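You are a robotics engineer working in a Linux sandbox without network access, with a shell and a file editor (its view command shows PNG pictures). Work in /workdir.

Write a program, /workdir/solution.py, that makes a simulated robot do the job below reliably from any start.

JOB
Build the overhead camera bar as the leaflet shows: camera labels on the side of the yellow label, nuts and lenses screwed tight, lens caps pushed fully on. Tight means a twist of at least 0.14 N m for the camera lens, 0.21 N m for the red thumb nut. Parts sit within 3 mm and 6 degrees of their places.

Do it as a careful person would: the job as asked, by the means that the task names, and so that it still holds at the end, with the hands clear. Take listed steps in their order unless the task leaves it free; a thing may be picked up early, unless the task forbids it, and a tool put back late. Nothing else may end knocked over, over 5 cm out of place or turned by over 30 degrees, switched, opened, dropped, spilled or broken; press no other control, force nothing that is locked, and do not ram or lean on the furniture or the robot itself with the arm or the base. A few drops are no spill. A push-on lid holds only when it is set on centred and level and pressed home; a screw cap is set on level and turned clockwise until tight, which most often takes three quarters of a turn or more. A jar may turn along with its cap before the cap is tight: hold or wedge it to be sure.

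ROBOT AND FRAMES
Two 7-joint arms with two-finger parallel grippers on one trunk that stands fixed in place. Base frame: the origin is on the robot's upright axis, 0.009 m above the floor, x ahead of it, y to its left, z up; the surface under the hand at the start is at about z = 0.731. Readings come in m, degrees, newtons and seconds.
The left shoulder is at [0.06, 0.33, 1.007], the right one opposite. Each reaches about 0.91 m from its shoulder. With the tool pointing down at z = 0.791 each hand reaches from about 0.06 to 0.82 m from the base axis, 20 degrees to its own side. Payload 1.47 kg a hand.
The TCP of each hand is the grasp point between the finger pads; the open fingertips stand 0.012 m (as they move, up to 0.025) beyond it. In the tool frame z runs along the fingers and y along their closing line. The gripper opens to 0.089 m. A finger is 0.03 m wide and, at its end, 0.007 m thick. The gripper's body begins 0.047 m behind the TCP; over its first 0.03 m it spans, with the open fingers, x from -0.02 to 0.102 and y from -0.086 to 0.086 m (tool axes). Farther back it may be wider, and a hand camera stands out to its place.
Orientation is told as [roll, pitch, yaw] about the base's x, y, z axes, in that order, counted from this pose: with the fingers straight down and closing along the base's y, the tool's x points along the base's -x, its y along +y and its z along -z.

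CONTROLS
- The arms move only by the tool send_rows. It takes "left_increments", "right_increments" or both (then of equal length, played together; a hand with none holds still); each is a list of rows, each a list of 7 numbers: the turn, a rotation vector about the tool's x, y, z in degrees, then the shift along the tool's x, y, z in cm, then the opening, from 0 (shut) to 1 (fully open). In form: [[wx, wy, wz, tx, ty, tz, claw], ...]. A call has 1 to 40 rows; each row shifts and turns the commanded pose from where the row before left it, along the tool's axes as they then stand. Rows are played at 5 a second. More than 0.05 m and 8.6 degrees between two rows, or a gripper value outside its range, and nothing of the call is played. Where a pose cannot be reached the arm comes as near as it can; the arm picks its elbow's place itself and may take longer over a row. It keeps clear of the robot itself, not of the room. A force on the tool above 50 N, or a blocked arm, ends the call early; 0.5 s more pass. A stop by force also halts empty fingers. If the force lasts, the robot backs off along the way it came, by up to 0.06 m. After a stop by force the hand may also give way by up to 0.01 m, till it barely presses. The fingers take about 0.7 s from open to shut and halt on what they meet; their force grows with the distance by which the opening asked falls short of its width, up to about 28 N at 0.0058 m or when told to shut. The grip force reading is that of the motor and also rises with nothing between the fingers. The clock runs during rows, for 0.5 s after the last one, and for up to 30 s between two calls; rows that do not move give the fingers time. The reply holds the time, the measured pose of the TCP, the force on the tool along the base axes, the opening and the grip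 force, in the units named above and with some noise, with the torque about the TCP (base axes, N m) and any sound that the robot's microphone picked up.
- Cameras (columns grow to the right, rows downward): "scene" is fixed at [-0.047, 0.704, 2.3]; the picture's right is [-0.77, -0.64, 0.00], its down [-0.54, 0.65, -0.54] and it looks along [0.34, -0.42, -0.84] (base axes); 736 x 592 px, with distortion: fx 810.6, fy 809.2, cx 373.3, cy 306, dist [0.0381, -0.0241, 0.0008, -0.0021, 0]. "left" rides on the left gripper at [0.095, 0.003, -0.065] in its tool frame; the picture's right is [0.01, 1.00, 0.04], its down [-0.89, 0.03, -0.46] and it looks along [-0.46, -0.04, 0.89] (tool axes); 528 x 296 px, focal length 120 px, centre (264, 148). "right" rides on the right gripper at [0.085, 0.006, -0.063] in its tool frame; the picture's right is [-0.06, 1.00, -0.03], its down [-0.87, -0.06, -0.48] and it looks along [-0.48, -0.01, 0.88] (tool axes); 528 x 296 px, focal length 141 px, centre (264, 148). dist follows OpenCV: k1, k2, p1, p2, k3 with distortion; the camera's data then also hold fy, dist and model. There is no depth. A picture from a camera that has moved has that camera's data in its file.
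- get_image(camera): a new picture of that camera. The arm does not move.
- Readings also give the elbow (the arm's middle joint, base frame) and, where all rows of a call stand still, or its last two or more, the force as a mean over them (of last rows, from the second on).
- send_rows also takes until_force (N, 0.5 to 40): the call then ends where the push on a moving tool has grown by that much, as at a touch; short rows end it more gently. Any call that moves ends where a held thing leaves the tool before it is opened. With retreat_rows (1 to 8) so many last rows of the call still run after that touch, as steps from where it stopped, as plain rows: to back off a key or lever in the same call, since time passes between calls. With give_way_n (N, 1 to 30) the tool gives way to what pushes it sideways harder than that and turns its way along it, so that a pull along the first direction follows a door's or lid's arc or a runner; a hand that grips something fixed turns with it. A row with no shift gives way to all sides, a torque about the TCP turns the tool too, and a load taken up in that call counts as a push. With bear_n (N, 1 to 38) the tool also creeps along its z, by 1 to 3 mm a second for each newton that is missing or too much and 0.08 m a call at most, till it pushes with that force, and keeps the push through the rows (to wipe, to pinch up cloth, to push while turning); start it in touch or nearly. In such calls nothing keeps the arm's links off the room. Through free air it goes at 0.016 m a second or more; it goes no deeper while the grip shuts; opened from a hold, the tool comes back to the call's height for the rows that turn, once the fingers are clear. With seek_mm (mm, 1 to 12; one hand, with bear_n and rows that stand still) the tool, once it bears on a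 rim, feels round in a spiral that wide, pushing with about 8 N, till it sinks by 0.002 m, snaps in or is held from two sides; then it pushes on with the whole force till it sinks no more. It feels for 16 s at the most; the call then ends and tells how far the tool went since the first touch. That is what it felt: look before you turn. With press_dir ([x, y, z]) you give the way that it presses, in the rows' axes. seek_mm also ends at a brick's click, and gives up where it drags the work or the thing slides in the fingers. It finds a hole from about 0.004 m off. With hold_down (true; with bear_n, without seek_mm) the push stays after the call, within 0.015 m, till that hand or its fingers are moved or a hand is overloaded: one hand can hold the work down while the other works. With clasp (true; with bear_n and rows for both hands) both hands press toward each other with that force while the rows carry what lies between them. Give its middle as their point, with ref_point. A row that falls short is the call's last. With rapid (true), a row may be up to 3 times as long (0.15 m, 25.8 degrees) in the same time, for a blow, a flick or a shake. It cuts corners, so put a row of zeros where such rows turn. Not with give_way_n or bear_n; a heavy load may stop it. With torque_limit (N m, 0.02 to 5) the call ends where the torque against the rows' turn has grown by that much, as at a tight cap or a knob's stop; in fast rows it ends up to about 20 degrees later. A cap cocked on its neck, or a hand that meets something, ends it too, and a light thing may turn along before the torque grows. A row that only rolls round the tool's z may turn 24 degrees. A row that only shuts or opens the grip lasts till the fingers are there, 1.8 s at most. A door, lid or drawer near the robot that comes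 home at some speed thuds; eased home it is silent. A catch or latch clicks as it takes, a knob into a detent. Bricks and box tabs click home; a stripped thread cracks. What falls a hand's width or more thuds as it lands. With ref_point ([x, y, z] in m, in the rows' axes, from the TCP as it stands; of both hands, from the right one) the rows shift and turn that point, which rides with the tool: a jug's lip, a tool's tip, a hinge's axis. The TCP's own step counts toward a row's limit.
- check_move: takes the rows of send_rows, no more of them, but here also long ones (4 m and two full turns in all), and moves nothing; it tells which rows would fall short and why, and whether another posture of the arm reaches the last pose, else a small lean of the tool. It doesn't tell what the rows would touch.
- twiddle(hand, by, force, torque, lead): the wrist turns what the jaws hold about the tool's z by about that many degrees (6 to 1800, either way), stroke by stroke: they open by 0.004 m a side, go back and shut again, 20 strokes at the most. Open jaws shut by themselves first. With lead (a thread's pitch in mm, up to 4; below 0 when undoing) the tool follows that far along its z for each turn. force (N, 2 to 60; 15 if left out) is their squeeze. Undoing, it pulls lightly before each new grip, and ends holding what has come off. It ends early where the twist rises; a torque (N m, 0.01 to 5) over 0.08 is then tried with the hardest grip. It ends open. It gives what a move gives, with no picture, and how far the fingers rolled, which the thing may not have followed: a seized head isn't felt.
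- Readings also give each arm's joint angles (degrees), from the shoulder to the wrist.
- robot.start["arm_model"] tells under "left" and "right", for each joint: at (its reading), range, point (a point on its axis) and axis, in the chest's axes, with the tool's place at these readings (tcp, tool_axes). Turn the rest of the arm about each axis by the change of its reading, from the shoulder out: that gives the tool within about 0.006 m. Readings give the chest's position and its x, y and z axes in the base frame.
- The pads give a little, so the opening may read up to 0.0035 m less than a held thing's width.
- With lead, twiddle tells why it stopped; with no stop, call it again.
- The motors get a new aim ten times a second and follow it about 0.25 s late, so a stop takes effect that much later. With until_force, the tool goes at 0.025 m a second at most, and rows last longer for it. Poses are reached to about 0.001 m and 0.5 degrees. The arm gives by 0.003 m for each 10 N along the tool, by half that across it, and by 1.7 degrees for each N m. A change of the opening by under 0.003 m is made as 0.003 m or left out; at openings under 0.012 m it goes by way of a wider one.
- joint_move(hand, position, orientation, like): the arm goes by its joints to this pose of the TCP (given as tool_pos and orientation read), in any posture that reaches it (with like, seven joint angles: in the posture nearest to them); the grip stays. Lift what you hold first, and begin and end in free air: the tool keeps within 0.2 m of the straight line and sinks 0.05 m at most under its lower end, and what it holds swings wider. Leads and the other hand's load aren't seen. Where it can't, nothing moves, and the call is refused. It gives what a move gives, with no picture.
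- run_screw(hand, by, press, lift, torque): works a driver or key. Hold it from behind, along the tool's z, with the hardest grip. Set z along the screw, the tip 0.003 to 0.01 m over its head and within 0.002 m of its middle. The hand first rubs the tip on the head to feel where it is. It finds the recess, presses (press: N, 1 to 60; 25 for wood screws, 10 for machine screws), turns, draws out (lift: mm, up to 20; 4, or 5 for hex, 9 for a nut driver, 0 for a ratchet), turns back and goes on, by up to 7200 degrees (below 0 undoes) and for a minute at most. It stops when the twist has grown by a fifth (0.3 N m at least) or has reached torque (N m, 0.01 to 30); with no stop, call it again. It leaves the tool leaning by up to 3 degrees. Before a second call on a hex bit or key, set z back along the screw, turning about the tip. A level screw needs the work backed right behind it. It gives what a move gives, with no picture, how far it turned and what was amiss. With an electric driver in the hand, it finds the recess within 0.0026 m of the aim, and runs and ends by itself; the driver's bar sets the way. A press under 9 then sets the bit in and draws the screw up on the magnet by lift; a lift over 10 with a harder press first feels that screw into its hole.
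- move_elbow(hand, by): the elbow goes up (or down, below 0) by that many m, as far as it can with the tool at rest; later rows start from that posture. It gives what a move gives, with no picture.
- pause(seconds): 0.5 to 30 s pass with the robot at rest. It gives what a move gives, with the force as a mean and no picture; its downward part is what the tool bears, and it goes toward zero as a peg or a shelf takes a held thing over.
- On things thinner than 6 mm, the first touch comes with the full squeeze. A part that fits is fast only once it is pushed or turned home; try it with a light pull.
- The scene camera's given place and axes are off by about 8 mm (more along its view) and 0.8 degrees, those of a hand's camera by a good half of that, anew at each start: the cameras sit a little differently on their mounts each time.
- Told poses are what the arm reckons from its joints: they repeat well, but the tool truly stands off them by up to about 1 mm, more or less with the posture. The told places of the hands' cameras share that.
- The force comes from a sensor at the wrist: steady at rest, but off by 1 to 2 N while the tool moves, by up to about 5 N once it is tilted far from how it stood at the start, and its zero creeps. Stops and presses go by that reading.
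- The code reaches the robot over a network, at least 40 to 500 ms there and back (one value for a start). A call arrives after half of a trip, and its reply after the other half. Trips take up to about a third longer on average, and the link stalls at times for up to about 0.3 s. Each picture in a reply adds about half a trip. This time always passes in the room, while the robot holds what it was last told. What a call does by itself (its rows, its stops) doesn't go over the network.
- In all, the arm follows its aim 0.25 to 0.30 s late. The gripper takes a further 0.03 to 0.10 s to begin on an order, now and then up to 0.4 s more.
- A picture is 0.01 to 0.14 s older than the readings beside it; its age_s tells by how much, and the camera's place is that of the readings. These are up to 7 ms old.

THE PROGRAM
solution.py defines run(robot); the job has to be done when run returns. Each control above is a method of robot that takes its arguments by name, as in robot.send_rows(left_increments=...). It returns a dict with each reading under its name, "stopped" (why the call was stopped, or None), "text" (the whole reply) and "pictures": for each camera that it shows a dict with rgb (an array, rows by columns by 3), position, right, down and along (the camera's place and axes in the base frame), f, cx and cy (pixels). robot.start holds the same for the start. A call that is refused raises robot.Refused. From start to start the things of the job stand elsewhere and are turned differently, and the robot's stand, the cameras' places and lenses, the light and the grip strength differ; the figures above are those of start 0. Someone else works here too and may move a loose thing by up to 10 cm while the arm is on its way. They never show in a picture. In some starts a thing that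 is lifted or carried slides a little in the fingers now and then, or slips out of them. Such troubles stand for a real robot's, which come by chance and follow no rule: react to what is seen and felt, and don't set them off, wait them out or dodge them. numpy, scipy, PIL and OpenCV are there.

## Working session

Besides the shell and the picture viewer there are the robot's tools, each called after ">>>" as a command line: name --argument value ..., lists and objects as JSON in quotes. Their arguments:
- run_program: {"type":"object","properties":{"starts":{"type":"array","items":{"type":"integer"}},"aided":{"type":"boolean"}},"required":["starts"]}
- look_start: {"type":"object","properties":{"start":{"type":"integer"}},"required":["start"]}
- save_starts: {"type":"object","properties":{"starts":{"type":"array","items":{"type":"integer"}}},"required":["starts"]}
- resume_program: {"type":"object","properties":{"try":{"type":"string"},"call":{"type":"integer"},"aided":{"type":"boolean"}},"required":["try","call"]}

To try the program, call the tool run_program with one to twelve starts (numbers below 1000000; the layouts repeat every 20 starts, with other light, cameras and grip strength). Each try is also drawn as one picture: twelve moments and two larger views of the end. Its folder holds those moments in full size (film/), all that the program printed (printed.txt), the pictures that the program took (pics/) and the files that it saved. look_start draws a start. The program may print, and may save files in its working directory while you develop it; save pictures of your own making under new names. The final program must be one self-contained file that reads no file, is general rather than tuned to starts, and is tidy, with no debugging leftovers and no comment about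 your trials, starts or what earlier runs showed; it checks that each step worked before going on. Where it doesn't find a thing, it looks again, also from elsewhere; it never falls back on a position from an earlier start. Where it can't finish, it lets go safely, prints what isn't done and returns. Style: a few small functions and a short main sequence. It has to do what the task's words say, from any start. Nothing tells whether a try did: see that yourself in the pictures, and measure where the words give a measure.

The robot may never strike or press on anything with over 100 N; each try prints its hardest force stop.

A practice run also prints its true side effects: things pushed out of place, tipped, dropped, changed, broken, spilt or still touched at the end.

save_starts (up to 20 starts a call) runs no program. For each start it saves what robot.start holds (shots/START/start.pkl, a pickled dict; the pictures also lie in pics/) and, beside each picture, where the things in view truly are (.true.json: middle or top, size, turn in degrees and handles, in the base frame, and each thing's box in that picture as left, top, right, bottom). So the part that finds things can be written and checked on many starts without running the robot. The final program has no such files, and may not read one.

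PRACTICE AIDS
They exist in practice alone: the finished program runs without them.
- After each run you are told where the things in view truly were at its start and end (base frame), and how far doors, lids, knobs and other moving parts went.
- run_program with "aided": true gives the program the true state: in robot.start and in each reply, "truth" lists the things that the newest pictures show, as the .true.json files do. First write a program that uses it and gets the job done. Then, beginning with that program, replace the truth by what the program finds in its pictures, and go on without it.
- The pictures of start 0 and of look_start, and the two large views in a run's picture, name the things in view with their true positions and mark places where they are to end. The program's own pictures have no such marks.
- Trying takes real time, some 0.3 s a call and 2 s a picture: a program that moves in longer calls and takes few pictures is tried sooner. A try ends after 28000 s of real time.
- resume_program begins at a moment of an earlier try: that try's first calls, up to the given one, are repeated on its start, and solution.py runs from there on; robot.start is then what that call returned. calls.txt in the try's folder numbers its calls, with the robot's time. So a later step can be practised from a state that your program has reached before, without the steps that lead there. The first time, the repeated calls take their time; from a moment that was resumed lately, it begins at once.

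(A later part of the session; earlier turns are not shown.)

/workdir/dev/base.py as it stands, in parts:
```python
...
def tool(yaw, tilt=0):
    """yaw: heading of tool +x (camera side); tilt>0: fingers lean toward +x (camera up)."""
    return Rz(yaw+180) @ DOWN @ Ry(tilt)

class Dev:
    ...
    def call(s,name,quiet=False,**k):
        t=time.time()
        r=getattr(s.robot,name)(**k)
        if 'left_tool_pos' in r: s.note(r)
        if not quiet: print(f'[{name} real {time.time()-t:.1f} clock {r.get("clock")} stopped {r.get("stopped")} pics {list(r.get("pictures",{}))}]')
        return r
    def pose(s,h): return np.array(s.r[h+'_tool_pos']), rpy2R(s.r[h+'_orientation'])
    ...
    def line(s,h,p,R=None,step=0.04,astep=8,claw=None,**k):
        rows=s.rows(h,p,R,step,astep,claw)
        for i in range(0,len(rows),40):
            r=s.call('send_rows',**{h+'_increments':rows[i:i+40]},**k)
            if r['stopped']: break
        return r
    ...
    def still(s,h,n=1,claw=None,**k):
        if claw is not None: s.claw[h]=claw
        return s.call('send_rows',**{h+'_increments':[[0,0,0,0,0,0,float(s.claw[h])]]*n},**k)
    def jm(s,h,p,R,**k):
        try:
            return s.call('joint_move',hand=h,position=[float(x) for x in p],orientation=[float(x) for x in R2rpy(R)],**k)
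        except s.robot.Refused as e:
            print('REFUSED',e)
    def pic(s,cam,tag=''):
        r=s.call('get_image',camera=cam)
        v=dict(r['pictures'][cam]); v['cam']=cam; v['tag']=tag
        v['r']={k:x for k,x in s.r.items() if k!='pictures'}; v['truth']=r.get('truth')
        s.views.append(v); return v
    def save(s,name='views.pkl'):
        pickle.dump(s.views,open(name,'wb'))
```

```bash
cd /workdir; ls runs/004_start0 runs/004_start0/*/; head -c 9000 runs/004_start0/printed.txt | cut -c1-700; cat > dev/mont.py <<'E'
import sys,pickle,numpy as np,cv2
vs=pickle.load(open(sys.argv[1],'rb'))
idx=eval(sys.argv[2]) if len(sys.argv)>2 else range(len(vs))
sc=float(sys.argv[3]) if len(sys.argv)>3 else 1
crop=eval(sys.argv[4]) if len(sys.argv)>4 else (0,528)
ims=[]
for i in idx:
    v=vs[i]; im=cv2.resize(v['rgb'][:,:,::-1],(528,296))[:,crop[0]:crop[1]]
    im=cv2.resize(im,None,fx=sc,fy=sc,interpolation=cv2.INTER_CUBIC); cv2.putText(im,f"{i} {v.get('tag','')}",(5,20),0,.6,(0,0,255),2); ims.append(im)
n=max(1,int(1600//ims[0].shape[1]))
n=min(n,len(ims))
while len(ims)%n: ims.append(ims[0]*0)
cv2.imwrite('/workdir/tmp/m.png',np.vstack([np.hstack(ims[i:i+n]) for i in range(0,len(ims),n)]))
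E
python3 dev/mont.py runs/004_start0/views.pkl "[3,4,5,6,7,8,9,10,11,12,13]" 1.4 "(74,454)"
```

```text
runs/004_start0:
calls.txt
film
film.png
pics
printed.txt
solution.py
views.pkl

runs/004_start0/film/:
00_0s.png
01_6s.png
02_12s.png
03_22s.png
04_30s.png
05_35s.png
06_40s.png
07_47s.png
08_53s.png
09_65s.png
10_68s.png
11_68s.png

runs/004_start0/pics/:
000_left.json
000_left.png
000_right.json
000_right.png
000_scene.json
000_scene.png
002_left.json
002_left.png
006_left.json
006_left.png
007_right.json
007_right.png
011_left.json
011_left.png
016_left.json
016_left.png
020_left.json
020_left.png
025_left.json
025_left.png
030_left.json
030_left.png
035_left.json
035_left.png
040_left.json
040_left.png
046_right.json
046_right.png
051_right.json
051_right.png
056_right.json
056_right.png
061_right.json
061_right.png
063_scene.json
063_scene.png
['stopped', 'text', 'clock', 'left_tool_pos', 'left_orientation', 'left_force', 'left_ft_torque', 'left_opening', 'left_grip_force', 'left_joint angles', 'left_elbow', 'right_tool_pos', 'right_orientation', 'right_force', 'right_ft_torque', 'right_opening', 'right_grip_force', 'right_joint angles', 'right_elbow', 'chest position', 'chest axes', 'truth', 'pictures', 'arm_model']
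[{'name': 'camera bar', 'centre': [0.483, -0.139, 0.767], 'size': [0.351, 0.056, 0.072], 'yaw': -47.0, 'tilt': 0, 'foot_top_z': [0.731, 0.803]}, {'name': 'clamp plate', 'centre': [0.718, -0.028, 0.745], 'size': [0.311, 0.046, 0.005], 'yaw': 123.0, 'tilt': 0, 'foot_top_z': [0.742, 0.747]}, {'name': 'blue camera', 'centre': [0.493, 0.353, 0.753], 'size': [0.04, 0.04, 0.044], 'yaw': 156.0, 'tilt': 0, 'foot_top_z': [0.731, 0.775]}, {'name': 'ring light', 'centre': [0.641, -0.576, 0.738], 'size': [0.054, 0.054, 0.014], 'yaw': 108.0, 'tilt': 0, 'foot_top_z': [0.731, 0.745]}, {'name': 'orange lens cap', 'centre': [0.747, -0.241, 0.737], 'size': [0.038, 0.038, 0.012], 'yaw': 141.0, 'tilt': 0, 'foot_
['Refused', 'start']
[send_rows real 0.6 clock 1.3 stopped None pics []]
clock: 1.3
left_tool_pos: [0.4514, 0.1996, 1.016]
left_orientation: [-0.1, 0.0, 0.0]
left_force: [-0.1, -0.2, -0.1]
left_ft_torque: [0.05, -0.01, 0.0]
left_opening: 0.0889
left_grip_force: 0.1
left_joint angles: [19.2, -12.5, -0.8, 122.1, -0.1, 70.4, -161.5]
left_elbow: [0.0491, 0.335, 1.3038]
right_tool_pos: [0.3926, -0.2456, 1.0546]
right_orientation: [0.0, 0.0, 0.0]
right_force: [0.0, 0.3, 0.5]
right_ft_torque: [-0.04, -0.01, -0.01]
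right_opening: 0.0889
right_grip_force: 0.0
right_joint angles: [63.5, -35.3, -36.8, 126.9, -20.4, 83.1, -145.3]
right_elbow: [0.0279, -0.4651, 1.2701]
left joints allow a turn about the tool's z of: [10.0, -340.0]
chest position: [-0.0001, 0.0001, 1.0069]
chest axes: [[1.0, 0.0, 0.0], [0.0, 1.0, -0.0001], [0.0, 0.0001, 1.0]]
['stopped', 'text', 'clock', 'left_tool_pos', 'left_orientation', 'left_force', 'left_ft_torque', 'left_opening', 'left_grip_force', 'left_joint angles', 'left_elbow', 'right_tool_pos', 'right_orientation', 'right_force', 'right_ft_torque', 'right_opening', 'right_grip_force', 'right_joint angles', 'right_elbow', "left joints allow a turn about the tool's z of", 'chest position', 'chest axes', 'truth', 'pictures']
[get_image real 0.4 clock None stopped None pics ['left']]
clock: 1.3
left_tool_pos: [0.4514, 0.1996, 1.016]
left_orientation: [-0.1, 0.0, 0.0]
left_force: [-0.1, -0.2, -0.1]
left_ft_torque: [0.05, -0.01, 0.0]
left_opening: 0.0889
left_grip_force: 0.1
left_joint angles: [19.2, -12.5, -0.8, 122.1, -0.1, 70.4, -161.5]
left_elbow: [0.0491, 0.335, 1.3038]
right_tool_pos: [0.3926, -0.2456, 1.0546]
right_orientation: [0.0, 0.0, 0.0]
right_force: [0.0, 0.3, 0.5]
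right_ft_torque: [-0.04, -0.01, -0.01]
right_opening: 0.0889
right_grip_force: 0.0
right_joint angles: [63.5, -35.3, -36.8, 126.9, -20.4, 83.1, -145.3]
right_elbow: [0.0279, -0.4651, 1.2701]
left joints allow a turn about the tool's z of: [10.0, -340.0]
chest position: [-0.0001, 0.0001, 1.0069]
chest axes: [[1.0, 0.0, 0.0], [0.0, 1.0, -0.0001], [0.0, 0.0001, 1.0]]
[joint_move real 1.9 clock 5.6 stopped None pics []]
 left pos [0.4504, 0.2503, 0.9496] ori [0.0, -0.1, 179.9] F [-0.1, 0.0, 0.0] T [-0.01, -0.02, 0.0] open 0.0889 gf 0.1 q [-16.8, -13.9, 26.8, 132.9, 7.2, 59.8, 5.6]
clock: 5.6
left_tool_pos: [0.4504, 0.2503, 0.9496]
left_orientation: [0.0, -0.1, 179.9]
left_force: [-0.1, 0.0, 0.0]
left_ft_torque: [-0.01, -0.02, 0.0]
left_opening: 0.0889
left_grip_force: 0.1
left_joint angles: [-16.8, -13.9, 26.8, 132.9, 7.2, 59.8, 5.6]
left_elbow: [0.0431, 0.2997, 1.3031]
right_tool_pos: [0.3926, -0.2456, 1.0546]
right_orientation: [0.0, 0.0, 0.0]
right_force: [0.3, -0.1, 0.4]
right_ft_torque: [0.02, 0.03, 0.0]
right_opening: 0.0889
right_grip_force: 0.0
right_joint angles: [63.5, -35.3, -36.8, 127.0, -20.4, 83.1, -145.3]
right_elbow: [0.0279, -0.4651, 1.2701]
chest position: [-0.0001, 0.0, 1.0069]
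chest axes: [[1.0, 0.0, 0.0], [0.0, 1.0, 0.0], [0.0, 0.0, 1.0]]
[joint_move real 2.0 clock 9.2 stopped None pics []]
 right pos [0.45, -0.3007, 0.9494] ori [0.0, -0.1, 180.0] F [0.5, 0.5, 0.0] T [-0.09, 0.07, 0.0] open 0.0889 gf 0.1 q [-27.1, -15.9, 29.4, 134.2, 8.9, 60.2, -3.1]
[get_image real 0.6 clock None stopped None pics ['left']]
[get_image real 0.3 clock None stopped None pics ['right']]
[send_rows real 1.1 clock 12.0 stopped None pics []]
[send_rows real 0.7 clock 13.1 stopped None pics []]
cam left pos [0.4931, 0.353, 0.8054] ori [0.2, 0.4, -113.8] F [0.1, -0.3, -0.1] T [0.05, 0.02, 0.0] open 0.0889 gf 0.1 q [-25.5, 9.6, 22.3, 136.2, -6.8, 34.8, 68.2]
[get_image real 0.3 clock None stopped None pics ['left']]
[send_rows real 0.5 clock 14.4 stopped None pics []]
[send_rows real 1.3 clock 17.5 stopped None pics []]
[send_rows real 0.7 clock 18.5 stopped None pics []]
cam left pos [0.4925, 0.3525, 0.8058] ori [-0.1, -0.3, 156.1] F [-0.1, 0.1, -0.2] T [-0.02, -0.01, 0.0] open 0.0889 gf 0.1 q [-31.4, 10.2, 28.2, 135.8, -8.6, 35.7, -20.5]
[get_image real 0.3 clock None stopped None pics ['left']]
[send_rows real 0.5 clock 19.8 stopped None pics []]
[send_rows real 0.7 clock 21.3 stopped None pics []]
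[send_rows real 0.5 clock 22.4 stopped None pics []]
lens left pos [0.6014, 0.3147, 0.7921] ori [0.2, 0.1, 166.1] F [0.3, -0.4, 0.0] T [0.05, 0.03, 0.0] open 0.0889 gf 0.2 q [-20.5, 29.4, 23.7, 110.9, -16.5, 42.9, -1.1]
[get_image real 0.3 clock None stopped None pics ['left']]
[send_rows real 0.6 clock 23.6 stopped None pics []]
[send_rows real 0.6 clock 25.1 stopped None pics []]
[send_rows real 0.5 clock 26.2 stopped None pics []]
spacer left pos [0.5496, 0.1867, 0.7915] ori [0.2, -0.1, 140.0] F [0.0, -0.1, 0.1] T [0.01, -0.01, 0.01] open 0.0889 gf 0.0 q [-14.6, 26.3, 32.1, 118.2, -20.9, 41.1, -9.2]
[get_image real 0.3 clock None stopped None pics ['left']]
[send_rows real 0.5 clock 27.4 stopped None pics []]
[send_rows real 1.2 clock 30.4 stopped None pics []]
[send_rows real 0.7 clock 31.3 stopped None pics []]
bar left pos [0.4408, -0.0918, 0.8306] ori [0.0, 0.3, -137.2] F [0.1, 0.3, 0.1] T [-0.05, 0.01, 0.0] open 0.0889 gf 0.1 q [25.0, 30.3, 26.4, 102.8, -17.2, 50.9, 102.1]
[get_image real 0.3 clock None stopped None pics ['left']]
[send_rows real 0.4 clock 32.4 stopped None pics []]
[send_rows real 1.3 clock 35.4 stopped None pics []]
[send_rows real 0.7 clock 36.3 stopped None pics []]
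bar left pos [0.4394, -0.093, 0.8308] ori [0.1, -0.2, 133.0] F [-0.3, -0.4, -0.3] T [0.08, -0.05, 0.0] open 0.0889 gf 0.0 q [12.7, 35.1, 41.6, 101.8, -28.0, 54.1, 19.1]
[get_image real 0.3 clock None stopped None pics ['left']]
[send_rows real 0.4 clock 37.4 stopped None pics []]
[send_rows real 1.3 clock 40.5 stopped None pics []]
[send_rows real 0.7 clock 41.5 stopped None pics []]
bar left pos [0.4399, -0.0934, 0.8305] ori [0.3, -0.1, 42.7] F [0.1, -0.1, 0.0] T [0.02, 0.01, -0.01] open 0.0889 gf 0.1 q [1.9, 44.0, 57.2, 100.2, -42.3, 60.5, -62.9]
[get_image real 0.3 clock None stopped None pics ['left']]
[send_rows real 0.4 clock 42.5 stopped None pics []]
[send_rows real 1.8 clock 46.8 stopped None pics []]
[send_rows real 0.9 clock 48.3 stopped None pics []]
[send_rows real 0.5 clock 49.4 stopped None pics []]
cap right pos [0.5035, -0.3589, 0.7806] ori [0.0, 0.3, 179.9] F [0.0, 0.3, 0.3] T [-0.03, 0.0, 0.01] open 0.0889 gf 0.0 
```

View /workdir/tmp/m.png

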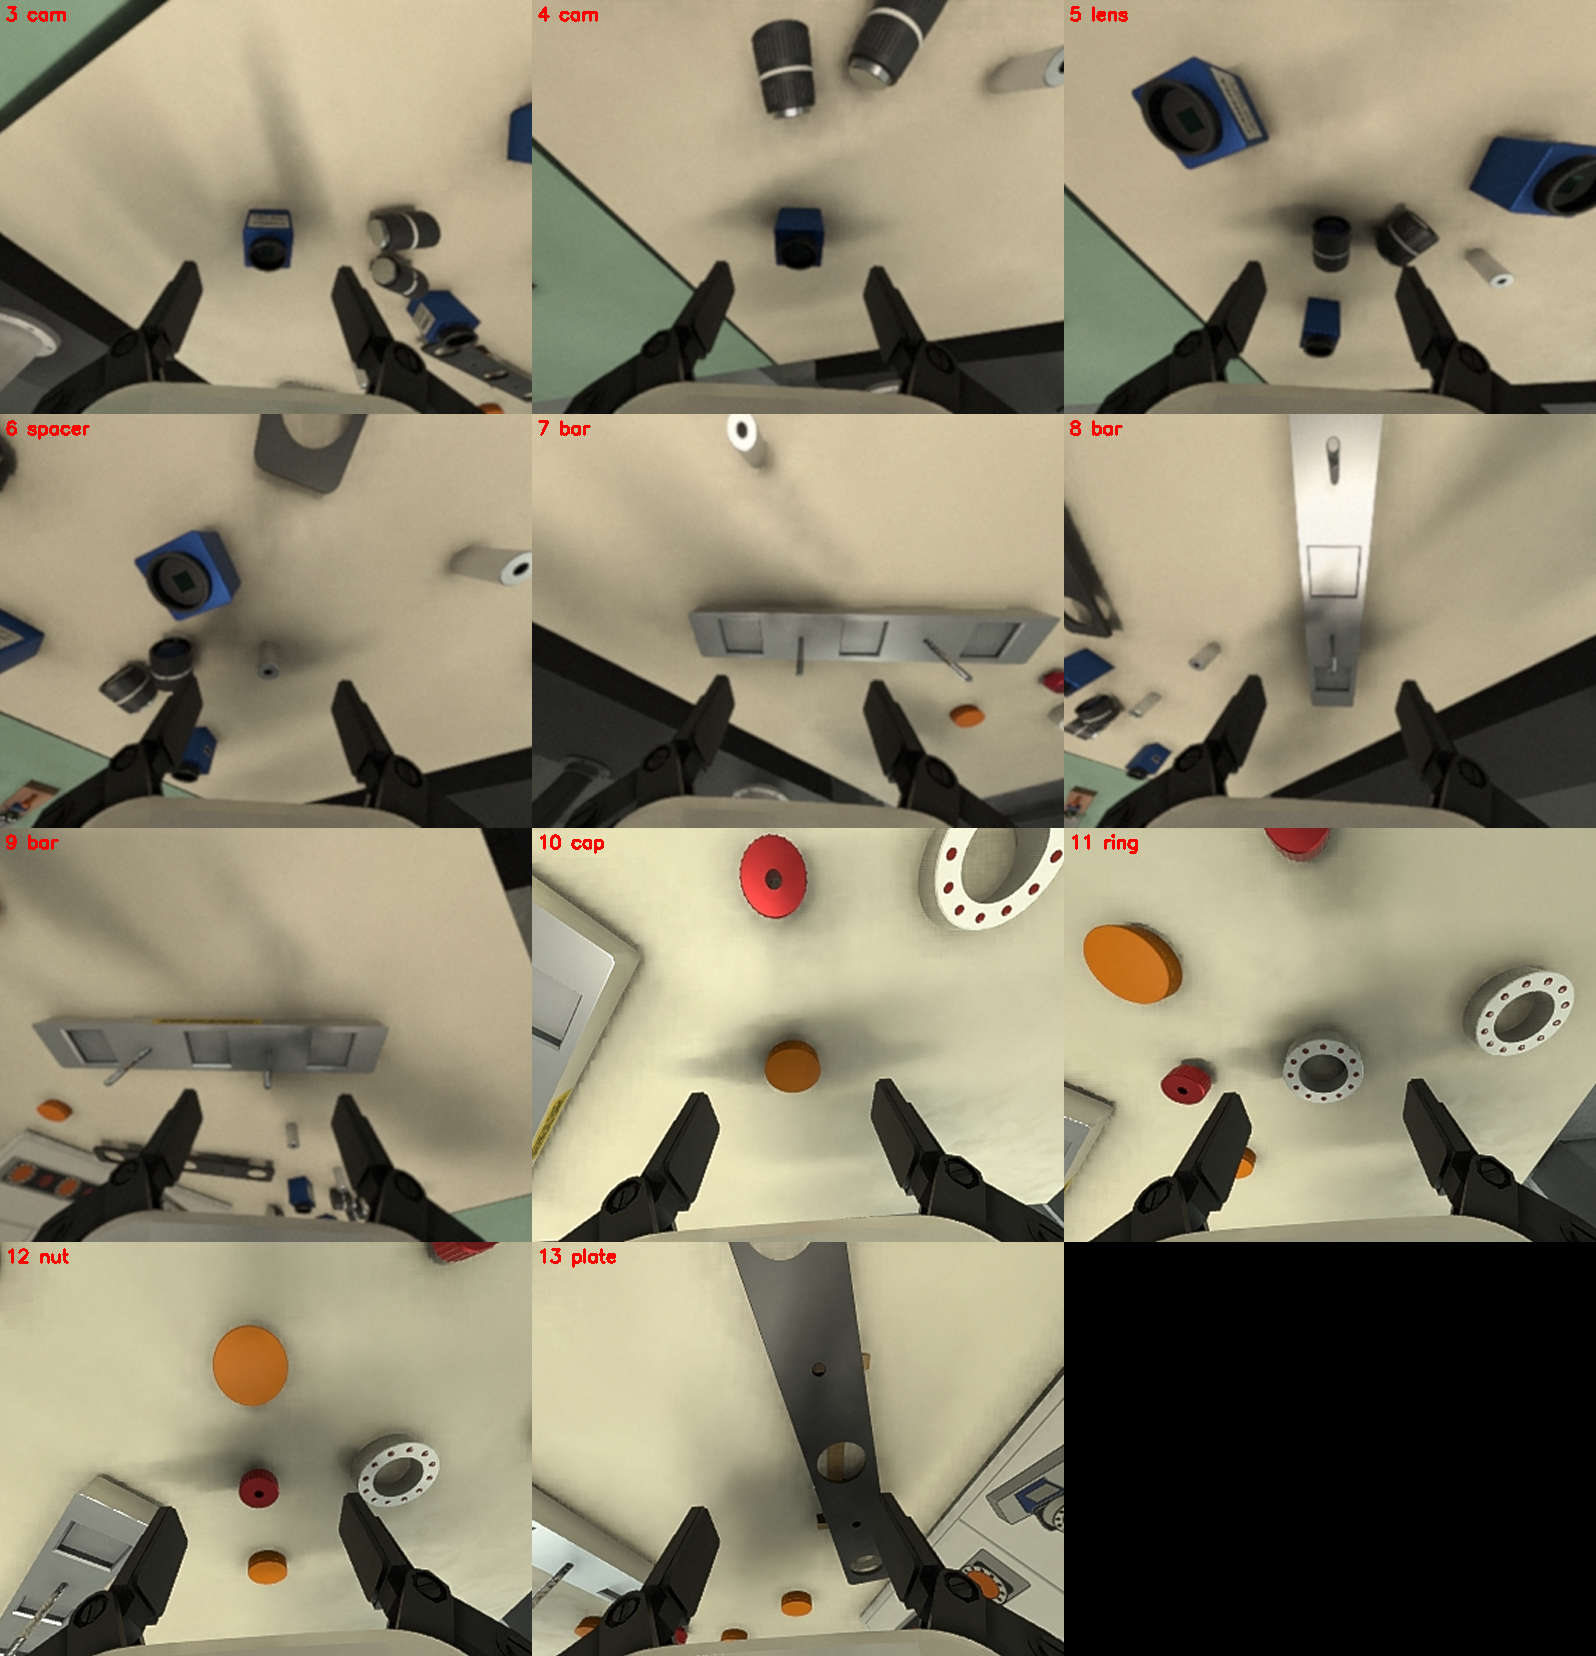

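```bash
cd /workdir/dev
sed -i 's/if not quiet: print/if not quiet and (r.get("stopped") or name not in ("send_rows","get_image","joint_move","pause")): print/' base.py
cat > e2.py <<'E'
def run(robot):
    d=Dev(robot); z0=0.731
    ext={}
    for h in ('left','right'):
        p,R=d.pose(h); c=robot.start['pictures'][h]
        ext[h]=R.T@(c['position']-p)
    def cam_at(h,c,yaw,tilt,tag):
        R=tool(yaw,tilt); p=np.array(c)-R@ext[h]
        d.line(h,[p[0],p[1],z0+.14],R); d.line(h,p,R); d.pic(h,tag); d.line(h,[p[0],p[1],z0+.14],R)
    d.jm('left',[0.40,0.25,0.95],tool(0)); d.jm('right',[0.4,-0.3,0.95],tool(0))
    # fine positioning
    h='left'; tgt=np.array([0.38,0.25,0.80])
    for i in range(5):
        d.line(h,tgt,tool(0)); print('servo',np.round((d.pose(h)[0]-tgt)*1000,1),d.r[h+'_orientation'])
    for i in range(3):
        d.still(h); print('still',np.round((d.pose(h)[0]-tgt)*1000,1),d.r[h+'_orientation'])
    d.call('pause',seconds=2); print('pause',np.round((d.pose(h)[0]-tgt)*1000,1),d.r[h+'_orientation'])
    for i in range(12):
        d.call('send_rows',left_increments=[[0,0,0,0.03*(1 if i<6 else -1),0,0,1]]); print('step',np.round((d.pose(h)[0]-tgt)*1000,1),d.r[h+'_orientation'])
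    for claw in (1,.6,.3,0):
        d.line(h,[0.38,0.25,0.768],tool(0)); d.still(h,1,claw)
        r=d.line(h,[0.38,0.25,0.73],tool(0),step=.002,until_force=3); print('touch',claw,r[h+'_opening'],r[h+'_tool_pos'],r[h+'_force'])
        r=d.still(h,2);print('   after',r[h+'_tool_pos'],r[h+'_force'])
    d.line(h,[0.38,0.25,0.88],tool(0),claw=1)
    cam_at(h,(0.493,0.353,z0+.09),0,-28,'camtop')
    cam_at(h,(0.493+.06*np.cos(1.15),0.353+.06*np.sin(1.15),z0+.075),-24,-28,'camside')
    cam_at(h,(0.601,0.315,z0+.075),-14,-28,'lenstop')
    cam_at(h,(0.524,0.035+.04,z0+.07),0,-28,'spacer')
    cam_at(h,(0.483-.682*.125,-0.139+.731*.125,z0+.075),0,-28,'pocket')
    cam_at(h,(0.483-.682*.06-.731*.08,-0.139+.731*.06-.682*.08,z0+.11),-47,-28,'barside')
    d.line(h,[0.42,0.14,0.95],tool(0))
    h='right'
    cam_at(h,(0.504,-0.359-.05,z0+.055),0,-28,'cap')
    cam_at(h,(0.61,-0.454,z0+.06),0,-28,'ring')
    cam_at(h,(0.61,-0.41,z0+.05),0,-28,'nut')
    cam_at(h,(0.718,-0.028,z0+.12),40,-5,'plate')
    d.line(h,[0.42,-0.14,0.95],tool(0))
    for yaw,tilt in((0,0),(90,0),(-90,0)):
        d.line('left',[0.42,0.2,0.85],tool(yaw))
        d.line('right',[0.42,-0.1,0.95],tool(-90,-40)); d.pic('right','grip')
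    d.save()
E
cat base.py e2.py > ../solution.py
```

```text
(no output)
```

>>> run_program --starts '[20]' --aided true

```text
start 20: the program ran to its end; ended at 114 s after 91 calls; force stops 0; side effects: none; picture: runs/005_start20/film.png
truly, at the start (base frame, m): camera bar middle [0.483, -0.139, 0.767], turned -47.0 degrees; clamp plate middle [0.718, -0.028, 0.745], turned 123.0 degrees; blue camera middle [0.493, 0.353, 0.753], turned 156.0 degrees; ring light middle [0.641, -0.576, 0.738], turned 108.0 degrees; orange lens cap middle [0.747, -0.241, 0.737], turned 141.0 degrees; blue camera middle [0.708, 0.361, 0.753], turned 6.0 degrees; ring light middle [0.884, -0.375, 0.738], turned 58.0 degrees; orange lens cap middle [0.504, -0.359, 0.737], turned 88.0 degrees; blue camera middle [0.633, 0.177, 0.753], turned -108.0 degrees; ring light middle [0.61, -0.454, 0.738], turned 115.0 degrees; orange lens cap middle [0.685, -0.362, 0.737], turned -21.0 degrees; bar spacer middle [0.549, 0.187, 0.746], turned -91.0 degrees; bar spacer middle [0.524, 0.035, 0.746], turned 35.0 degrees; camera lens middle [0.601, 0.315, 0.747], turned 166.0 degrees; camera lens middle [0.76, 0.23, 0.747], turned -99.0 degrees; camera lens middle [0.595, 0.257, 0.747], turned 130.0 degrees
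truly, at the end (base frame, m): camera bar middle [0.483, -0.139, 0.767], turned -47.0 degrees; clamp plate middle [0.718, -0.028, 0.745], turned 123.0 degrees; blue camera middle [0.493, 0.353, 0.753], turned 156.0 degrees; ring light middle [0.641, -0.576, 0.738], turned 108.0 degrees; orange lens cap middle [0.747, -0.241, 0.737], turned 141.0 degrees; blue camera middle [0.708, 0.361, 0.753], turned 6.0 degrees; ring light middle [0.884, -0.375, 0.738], turned 58.0 degrees; blue camera middle [0.633, 0.177, 0.753], turned -108.0 degrees; ring light middle [0.61, -0.454, 0.738], turned 115.0 degrees; orange lens cap middle [0.685, -0.362, 0.737], turned -21.0 degrees; bar spacer middle [0.549, 0.187, 0.746], turned -91.0 degrees; bar spacer middle [0.524, 0.035, 0.746], turned 35.0 degrees; camera lens middle [0.601, 0.315, 0.747], turned 166.0 degrees; camera lens middle [0.76, 0.23, 0.747], turned -99.0 degrees; camera lens middle [0.595, 0.257, 0.747], turned 130.0 degrees; red thumb nut middle [0.735, -0.455, 0.739], turned 151.0 degrees
servo [-0.4 -0.9  0.5] [0.3, 0.0, -179.9]
servo [ 0.6  0.4 -0.4] [-0.2, 0.0, -179.8]
servo [-0.5  0.   0.6] [-0.2, 0.0, -179.8]
servo [ 0.6 -0.6 -0.6] [0.3, 0.1, 179.7]
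servo [-0.6  0.4  0.8] [-0.3, 0.1, -179.8]
still [-0.6  0.3  0.7] [-0.2, 0.0, -179.8]
still [-0.6  0.3  0.7] [-0.2, 0.0, -179.8]
still [-0.6  0.4  0.7] [-0.2, 0.0, -179.8]
pause [-0.6  0.4  0.7] [-0.2, 0.0, -179.8]
step [-0.6  0.4  0.7] [-0.2, 0.0, -179.8]
step [0.4 0.3 0.6] [-0.2, 0.0, -179.8]
step [0.4 0.3 0.6] [-0.2, 0.0, -179.8]
step [0.4 0.3 0.6] [-0.2, 0.0, -179.8]
step [1.5 0.6 0.6] [-0.2, 0.0, -179.8]
step [1.5 0.6 0.6] [-0.2, 0.0, -179.8]
step [1.5 0.6 0.6] [-0.2, 0.0, -179.8]
step [1.5 0.6 0.6] [-0.2, 0.0, -179.8]
step [0.3 0.5 0.6] [-0.2, 0.0, -179.8]
step [0.3 0.5 0.6] [-0.2, 0.0, -179.8]
step [0.3 0.5 0.6] [-0.2, 0.0, -179.8]
step [-0.5 -0.1  0.5] [-0.2, 0.0, -179.8]
[send_rows real 1.6 clock 32.3 stopped stopped in row 14 (left hand): the force on the tool changed by as much as was asked; the commanded pose now lies on the row's line, as far along as the tool got pics []]
touch 1 0.0889 [0.3799, 0.2504, 0.7433] [-0.2, 0.6, 0.8]
   after [0.3799, 0.2504, 0.7434] [-0.4, 0.4, 0.6]
[send_rows real 1.3 clock 38.1 stopped stopped in row 10 (left hand): the force on the tool changed by as much as was asked; the commanded pose now lies on the row's line, as far along as the tool got pics []]
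touch 0.6 0.0528 [0.3805, 0.2503, 0.7535] [0.0, -0.1, 1.0]
   after [0.3804, 0.2504, 0.7535] [0.0, -0.1, 0.9]
[send_rows real 1.0 clock 43.4 stopped stopped in row 8 (left hand): the force on the tool changed by as much as was asked; the commanded pose now lies on the row's line, as far along as the tool got pics []]
touch 0.3 0.0269 [0.3804, 0.2497, 0.7564] [-0.4, 0.2, 0.0]
   after [0.3805, 0.2498, 0.7564] [-0.1, -0.1, 0.0]
[send_rows real 1.2 clock 48.6 stopped stopped in row 8 (left hand): the force on the tool changed by as much as was asked; the commanded pose now lies on the row's line, as far along as the tool got pics []]
touch 0 0.0 [0.38, 0.2495, 0.7554] [0.1, 0.2, 0.2]
   after [0.3799, 0.2496, 0.7553] [-0.1, 0.1, 0.4]
```

```bash
cd /workdir; python3 dev/mont.py runs/005_start20/views.pkl "range(12)" 1.4 "(74,454)"
```

```text
(no output)
```

View /workdir/tmp/m.png

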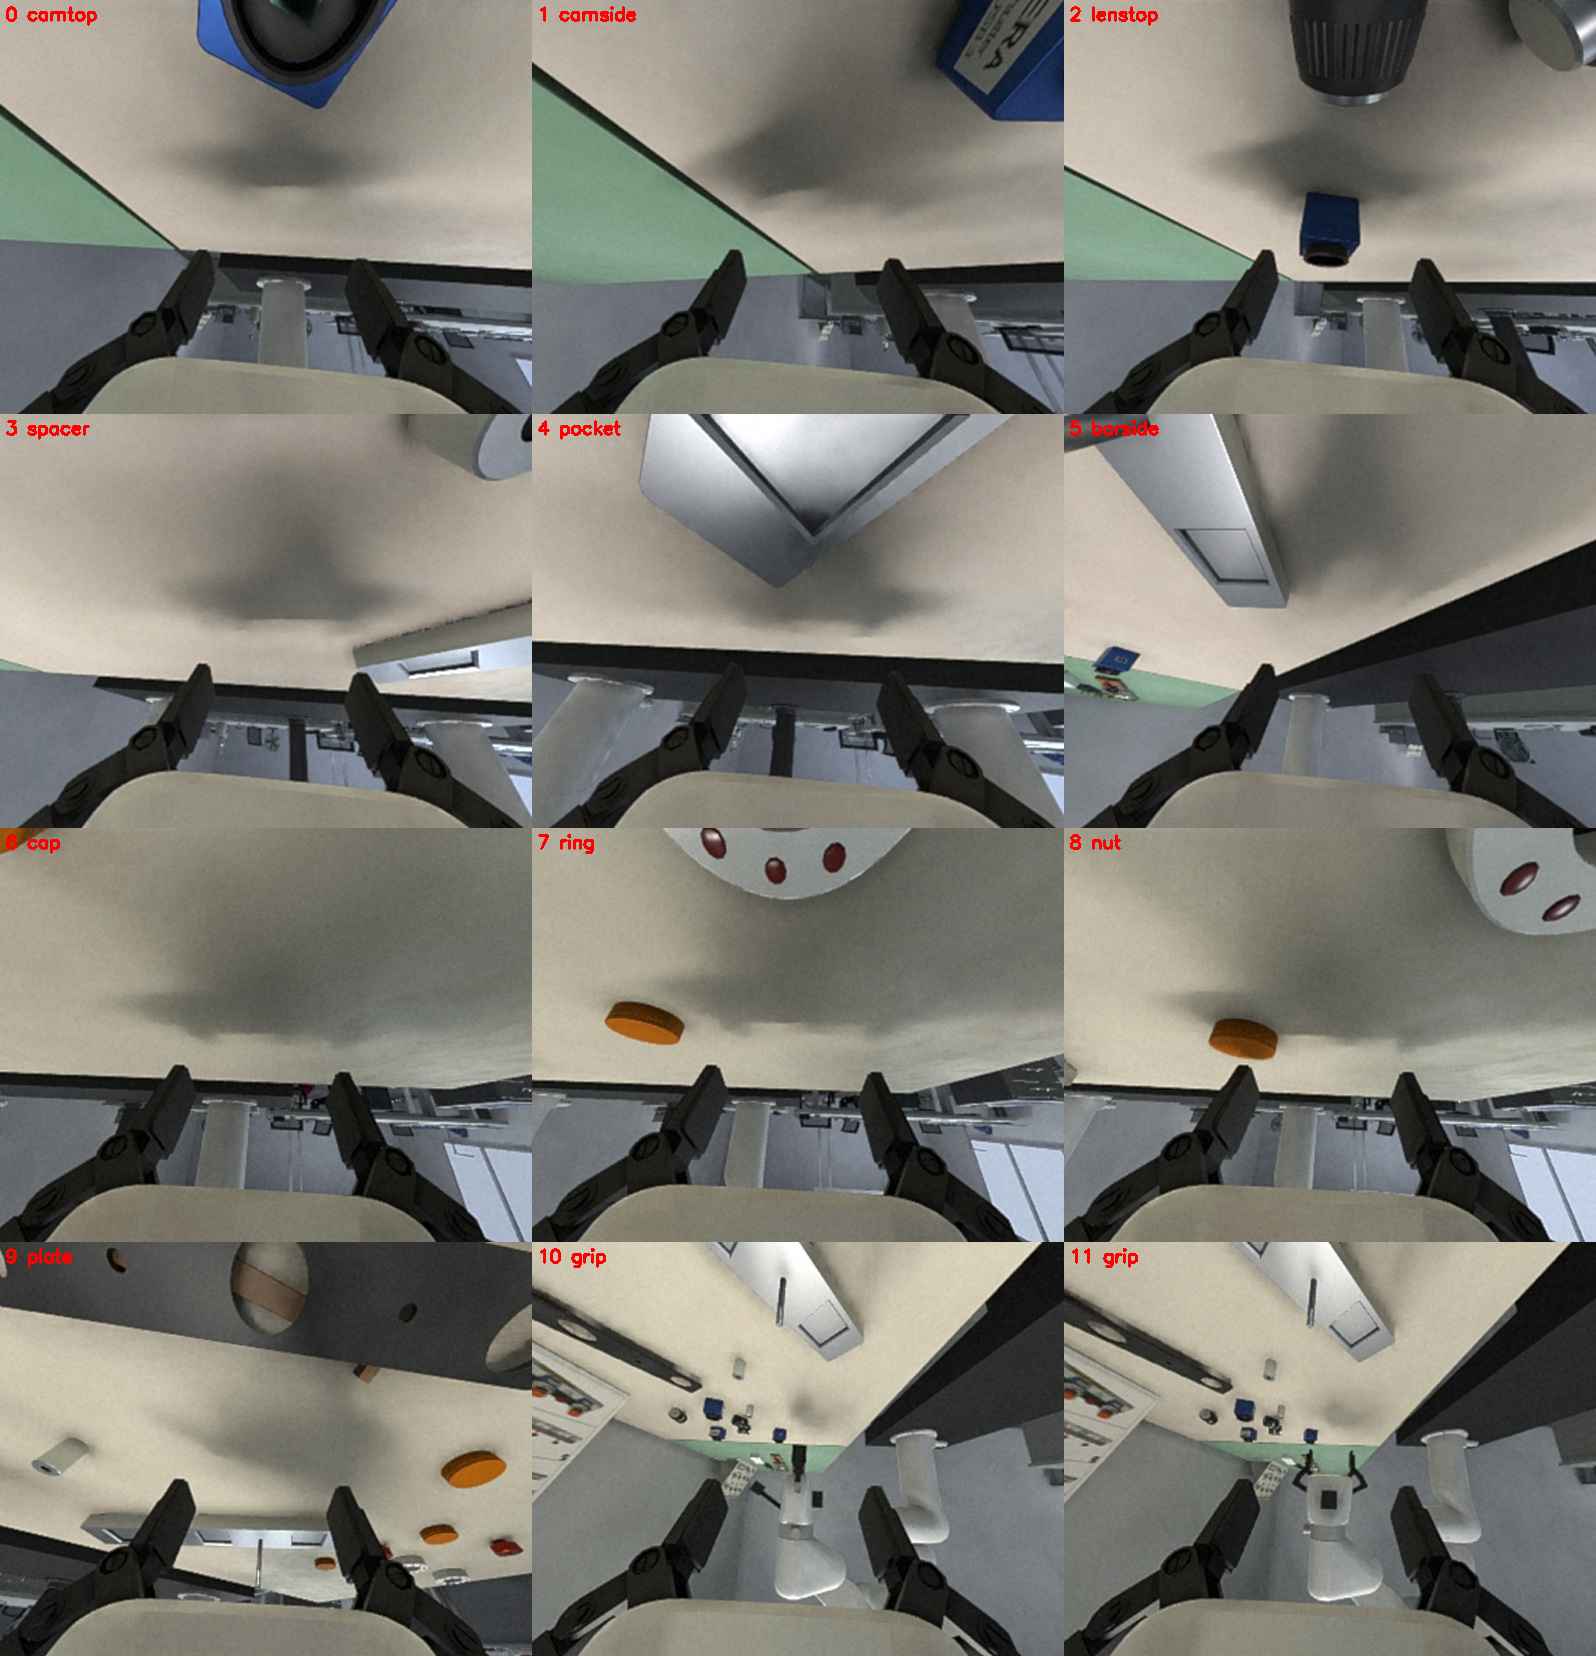

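```bash
cd /workdir/dev
cat > mech.py <<'E'
def ext(w): return 0.0124+np.sqrt(.055**2-(.035465-(.089-w)/2)**2)-.042039
S=0.96; Z0=0.7445; BAR=np.array([0.463,0.062]); U=np.array([0,1.])
def st(d,h,tag):
    r=d.r; p=np.array(r[h+'_tool_pos'])
    print(f"{tag}: t={r['clock']} xy={p[:2]} h={1000*(p[2]-Z0):.1f} ori={r[h+'_orientation']} F={r[h+'_force']} T={r[h+'_ft_torque']} w={r[h+'_opening']} gf={r[h+'_grip_force']} q7={r[h+'_joint angles'][6]}")
def tr(d,h,name):
    v=d.pic(h,name)
    print('  truth',[(t['centre'],t['yaw'],t['tilt'],t['foot_top_z']) for t in v['truth'] if name in t['name']])
    return [t for t in v['truth'] if name in t['name']]
def pick(d,h,xy,yaw,w,tip,tag,H=0.14):
    R=tool(yaw)
    d.line(h,[*xy,Z0+H],R,claw=min(1,(w+.02)/.089)); 
    d.line(h,[*xy,Z0+tip+ext(w)],R,step=.02); d.pic(h,tag+' pre')
    d.still(h,1,0); st(d,h,tag+' grip'); 
    d.line(h,[*xy,Z0+H],R); d.still(h,3); st(d,h,tag+' up'); d.pic(h,tag+' held')
def place(d,h,xy,yaw,top,bottom,tag,H=0.14,force=6):
    R=tool(yaw)
    d.line(h,[*xy,Z0+H],R); d.line(h,[*xy,Z0+top],R,step=.02); st(d,h,tag+' over'); d.pic(h,tag+' over')
    d.line(h,[*xy,Z0+bottom],R,step=.002,until_force=force,quiet=True); st(d,h,tag+' down')
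def release(d,h,w,tag,H=0.14):
    d.still(h,1,min(1,(w+.012)/.089)); p,R=d.pose(h); d.line(h,[p[0],p[1],Z0+H]); tr(d,h,tag)
E
cat > e3.py <<'E'
def run(robot):
    d=Dev(robot); h='left'
    d.jm('right',[0.4,-0.4,0.95],tool(0)); d.jm('left',[0.44,0.3,0.92],tool(0))
    for xy,yaw,k in (((0.44,0.324),168,-1),((0.507,0.277),-117,0),((0.606,0.134),108,1)):
        g=(yaw+45)%90-45; gp=(g+90-yaw+180)%360-180
        if abs(gp)>100: gp=(gp+360)%360-90; g-=90
        pick(d,h,xy,g,.04*S,.014,'cam')
        place(d,h,BAR+U*k*.125*S,gp,.014+.024+.028,.04,'cam'); release(d,h,.04,'blue')
    for xy,k in (((0.583,0.187),-1),((0.654,0.296),1)):
        pick(d,h,xy,0,.018*S,.008,'spacer')
        place(d,h,BAR+U*k*.0625*S,0,.008+.025+.074,.04,'spacer'); release(d,h,.018,'spacer')
    pick(d,h,(0.729,0.068),-86,.046*S,.007,'plate',H=.13)
    place(d,h,BAR,-90,.02+.074,.055,'plate'); release(d,h,.046,'plate')
    tr(d,h,'bar')
    d.line(h,[0.4,0.4,0.95],tool(0))
    h='right'
    d.line(h,[0.62,-0.3,0.86],tool(0,10)); tr(d,h,'nut')
    d.save()
E
cat base.py mech.py e3.py > ../solution.py
```

```text
(no output)
```

>>> run_program --starts '[1]' --aided true

```text
start 1: the program ran to its end; ended at 180 s after 97 calls; force stops 0; side effects: none; picture: runs/006_start1/film.png
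truly, at the start (base frame, m): camera bar middle [0.463, 0.062, 0.779], turned 90.0 degrees; clamp plate middle [0.729, 0.068, 0.758], turned 94.0 degrees; blue camera middle [0.44, 0.324, 0.766], turned 168.0 degrees; ring light middle [0.648, 0.073, 0.751], turned 110.0 degrees; orange lens cap middle [0.758, -0.18, 0.75], turned 61.0 degrees; blue camera middle [0.507, 0.277, 0.766], turned -117.0 degrees; ring light middle [0.775, 0.131, 0.751], turned 94.0 degrees; orange lens cap middle [0.549, -0.268, 0.75], turned -147.0 degrees; blue camera middle [0.606, 0.134, 0.766], turned 108.0 degrees; ring light middle [0.602, -0.458, 0.751], turned -33.0 degrees; orange lens cap middle [0.654, -0.03, 0.75], turned -118.0 degrees; bar spacer middle [0.654, 0.296, 0.759], turned -53.0 degrees; bar spacer middle [0.583, 0.187, 0.759], turned -65.0 degrees; camera lens middle [0.588, 0.342, 0.76], turned 108.0 degrees; camera lens middle [0.67, 0.407, 0.76], turned -50.0 degrees; camera lens middle [0.547, 0.4, 0.76], turned -14.0 degrees
truly, at the end (base frame, m): camera bar middle [0.464, 0.062, 0.779], turned 90.0 degrees; clamp plate middle [0.729, 0.068, 0.758], turned 94.0 degrees; blue camera middle [0.456, 0.309, 0.766], turned 168.0 degrees; ring light middle [0.648, 0.073, 0.751], turned 110.0 degrees; orange lens cap middle [0.758, -0.18, 0.75], turned 61.0 degrees; blue camera middle [0.46, 0.098, 0.785], turned 105.0 degrees; ring light middle [0.775, 0.131, 0.751], turned 94.0 degrees; orange lens cap middle [0.549, -0.268, 0.75], turned -147.0 degrees; blue camera middle [0.606, 0.134, 0.766], turned 108.0 degrees; ring light middle [0.602, -0.458, 0.751], turned -33.0 degrees; orange lens cap middle [0.654, -0.03, 0.75], turned -118.0 degrees; bar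 spacer middle [0.583, 0.187, 0.759], turned -65.0 degrees; red thumb nut middle [0.708, -0.257, 0.753], turned -132.0 degrees; red thumb nut middle [0.669, -0.302, 0.753], turned 5.0 degrees; plate rest middle [0.726, 0.063, 0.75], turned -81.0 degrees
4] h=139.9 ori=[-3.1, 2.3, -76.3] F=[-0.4, -0.3, 0.1] T=[0.05, -0.07, -0.01] w=0.0 gf=22.7 q7=-175.4
cam down: t=83.0 xy=[0.4314 0.1277] h=92.1 ori=[-9.5, 6.8, -77.7] F=[0.0, 0.0, 0.2] T=[0.0, -0.01, -0.02] w=0.0 gf=22.3 q7=-175.3
  truth [([0.456, 0.309, 0.766], 168.0, 0, [0.745, 0.787]), ([0.46, 0.098, 0.785], 105.0, 0, [0.764, 0.806]), ([0.606, 0.134, 0.766], 108.0, 0, [0.745, 0.787])]
spacer grip: t=90.0 xy=[0.4344 0.1287] h=139.7 ori=[-9.3, 6.5, -80.1] F=[-0.2, -0.3, 0.2] T=[0.06, -0.04, -0.03] w=0.0 gf=20.9 q7=-175.3
spacer up: t=92.3 xy=[0.4344 0.1287] h=139.7 ori=[-9.3, 6.5, -80.1] F=[-0.2, -0.4, 0.3] T=[0.07, -0.05, -0.03] w=0.0 gf=21.3 q7=-175.3
spacer over: t=94.7 xy=[0.4344 0.1287] h=139.7 ori=[-9.3, 6.5, -80.1] F=[-0.2, -0.3, 0.2] T=[0.06, -0.04, -0.03] w=0.0 gf=21.0 q7=-175.3
spacer down: t=113.9 xy=[0.3754 0.0937] h=141.5 ori=[-10.0, 9.3, -94.2] F=[0.1, -0.2, -0.1] T=[0.05, 0.0, -0.02] w=0.0 gf=20.9 q7=-175.0
  truth [([0.654, 0.296, 0.759], -53.0, 0, [0.745, 0.774]), ([0.583, 0.187, 0.759], -65.0, 0, [0.745, 0.774])]
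spacer grip: t=120.1 xy=[0.3756 0.0936] h=140.6 ori=[-10.0, 9.3, -94.2] F=[0.1, -0.2, -0.2] T=[0.05, 0.01, -0.02] w=0.0 gf=22.8 q7=-175.1
spacer up: t=122.4 xy=[0.3755 0.0953] h=140.6 ori=[-10.3, 8.9, -94.2] F=[0.1, -0.3, -0.3] T=[0.06, 0.02, -0.02] w=0.0 gf=22.6 q7=-175.3
spacer over: t=124.7 xy=[0.3744 0.0958] h=140.5 ori=[-10.3, 8.9, -94.2] F=[0.3, -0.2, 0.2] T=[0.04, 0.02, -0.01] w=0.0 gf=22.2 q7=-175.1
spacer down: t=140.3 xy=[0.3158 0.1126] h=155.2 ori=[-11.8, 11.8, -110.6] F=[0.2, -0.6, 0.0] T=[0.1, 0.01, -0.02] w=0.0 gf=22.6 q7=-175.6
  truth [([0.654, 0.296, 0.759], -53.0, 0, [0.745, 0.774]), ([0.583, 0.187, 0.759], -65.0, 0, [0.745, 0.774])]
plate grip: t=147.1 xy=[0.3146 0.1124] h=152.3 ori=[-11.8, 11.8, -110.6] F=[-0.1, -0.3, -0.3] T=[0.08, -0.03, -0.03] w=0.0 gf=21.6 q7=-175.6
plate up: t=149.5 xy=[0.3146 0.1124] h=152.3 ori=[-11.8, 11.8, -110.6] F=[-0.2, -0.4, -0.3] T=[0.08, -0.03, -0.03] w=0.0 gf=21.7 q7=-175.6
plate over: t=151.6 xy=[0.3136 0.1117] h=154.3 ori=[-11.9, 11.8, -111.1] F=[0.2, -0.3, -0.3] T=[0.07, 0.02, -0.01] w=0.0 gf=21.3 q7=-175.7
plate down: t=173.0 xy=[0.2987 0.1109] h=170.2 ori=[-14.3, 13.9, -120.9] F=[-0.1, -0.8, -0.2] T=[0.13, -0.03, -0.03] w=0.0 gf=21.5 q7=-175.6
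  truth [([0.729, 0.068, 0.758], 94.0, 0, [0.756, 0.761])]
  truth [([0.464, 0.062, 0.779], 90.0, 0, [0.745, 0.813]), ([0.654, 0.296, 0.759], -53.0, 0, [0.745, 0.774]), ([0.583, 0.187, 0.759], -65.0, 0, [0.745, 0.774])]
  truth []
```

```bash
cd /workdir; head -16 runs/006_start1/printed.txt | cut -c1-260
```

```text
cam grip: t=16.5 xy=[0.4414 0.3249] h=40.0 ori=[0.0, 0.3, 168.3] F=[-0.2, 0.1, 5.4] T=[0.01, -0.09, 0.0] w=0.0325 gf=18.3 q7=-7.9
cam up: t=19.2 xy=[0.4392 0.3226] h=137.9 ori=[0.0, -0.4, 167.8] F=[-0.1, -0.3, -0.1] T=[0.04, -0.02, 0.0] w=0.0325 gf=18.5 q7=-16.1
cam over: t=23.9 xy=[ 0.4623 -0.0586] h=66.7 ori=[-0.2, 0.1, 89.9] F=[-0.3, -0.1, -0.1] T=[0.01, -0.03, 0.0] w=0.0325 gf=18.6 q7=-27.0
cam down: t=27.8 xy=[ 0.4628 -0.0578] h=39.7 ori=[-0.2, 0.1, 89.9] F=[-0.2, -0.4, 0.1] T=[0.07, -0.03, 0.0] w=0.0325 gf=18.5 q7=-25.7
  truth [([0.455, 0.31, 0.766], 168.0, 0, [0.745, 0.787]), ([0.507, 0.277, 0.766], -117.0, 0, [0.745, 0.787]), ([0.606, 0.134, 0.766], 108.0, 0, [0.745, 0.787])]
cam grip: t=36.6 xy=[0.5122 0.2777] h=47.5 ori=[-0.3, -0.8, 63.1] F=[1.2, 1.4, 17.3] T=[0.09, 0.16, 0.0] w=0.0384 gf=27.9 q7=-94.2
cam up: t=39.5 xy=[0.5024 0.2766] h=131.2 ori=[0.3, 0.5, 63.1] F=[-0.1, -0.1, -1.2] T=[0.02, -0.02, -0.01] w=0.0384 gf=27.6 q7=-107.5
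cam over: t=45.4 xy=[0.4658 0.0814] h=136.6 ori=[-0.4, 0.4, -76.7] F=[0.2, 0.2, -0.8] T=[-0.02, 0.02, 0.0] w=0.0384 gf=28.4 q7=-175.4
cam down: t=56.9 xy=[0.4613 0.093 ] h=66.8 ori=[-3.2, 2.1, -75.0] F=[-0.1, -1.2, 0.8] T=[-0.02, -0.08, -0.03] w=0.0384 gf=28.5 q7=-175.7
  truth [([0.456, 0.309, 0.766], 168.0, 0, [0.745, 0.787]), ([0.46, 0.098, 0.785], 105.0, 0, [0.764, 0.806]), ([0.606, 0.134, 0.766], 108.0, 0, [0.745, 0.787])]
cam grip: t=63.2 xy=[0.4642 0.0934] h=139.9 ori=[-3.1, 2.3, -76.3] F=[-0.4, -0.3, 0.2] T=[0.05, -0.06, -0.02] w=0.0 gf=22.5 q7=-175.4
cam up: t=65.6 xy=[0.4641 0.0934] h=139.9 ori=[-3.1, 2.3, -76.3] F=[-0.2, -0.3, 0.3] T=[0.05, -0.02, -0.01] w=0.0 gf=22.8 q7=-175.4
cam over: t=67.8 xy=[0.4641 0.0934] h=139.9 ori=[-3.1, 2.3, -76.3] F=[-0.4, -0.3, 0.1] T=[0.05, -0.07, -0.01] w=0.0 gf=22.7 q7=-175.4
cam down: t=83.0 xy=[0.4314 0.1277] h=92.1 ori=[-9.5, 6.8, -77.7] F=[0.0, 0.0, 0.2] T=[0.0, -0.01, -0.02] w=0.0 gf=22.3 q7=-175.3
  truth [([0.456, 0.309, 0.766], 168.0, 0, [0.745, 0.787]), ([0.46, 0.098, 0.785], 105.0, 0, [0.764, 0.806]), ([0.606, 0.134, 0.766], 108.0, 0, [0.745, 0.787])]
spacer grip: t=90.0 xy=[0.4344 0.1287] h=139.7 ori=[-9.3, 6.5, -80.1] F=[-0.2, -0.3, 0.2] T=[0.06, -0.04, -0.03] w=0.0 gf=20.9 q7=-175.3
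```

```bash
cd /workdir; python3 dev/mont.py runs/006_start1/views.pkl "range(6)" 1.3 "(74,454)"; head -30 runs/006_start1/calls.txt | cut -c1-200
```

```text
1 3.2 s joint_move
2 7.0 s joint_move
3 8.3 s send_rows
4 10.4 s send_rows
5 10.7 s get_image
6 16.5 s send_rows
7 17.9 s send_rows
8 19.2 s send_rows
9 19.4 s get_image
10 22.3 s send_rows
11 23.9 s send_rows
12 24.2 s get_image
13 27.8 s send_rows
14 29.0 s send_rows
15 30.4 s send_rows
16 30.6 s get_image
17 33.2 s send_rows
18 35.2 s send_rows
19 35.4 s get_image
20 36.6 s send_rows
21 38.2 s send_rows
22 39.5 s send_rows
23 39.7 s get_image
24 44.4 s send_rows
25 45.4 s send_rows
26 45.6 s get_image
27 54.5 s send_rows
28 56.9 s send_rows
29 58.0 s send_rows
30 59.2 s send_rows
```

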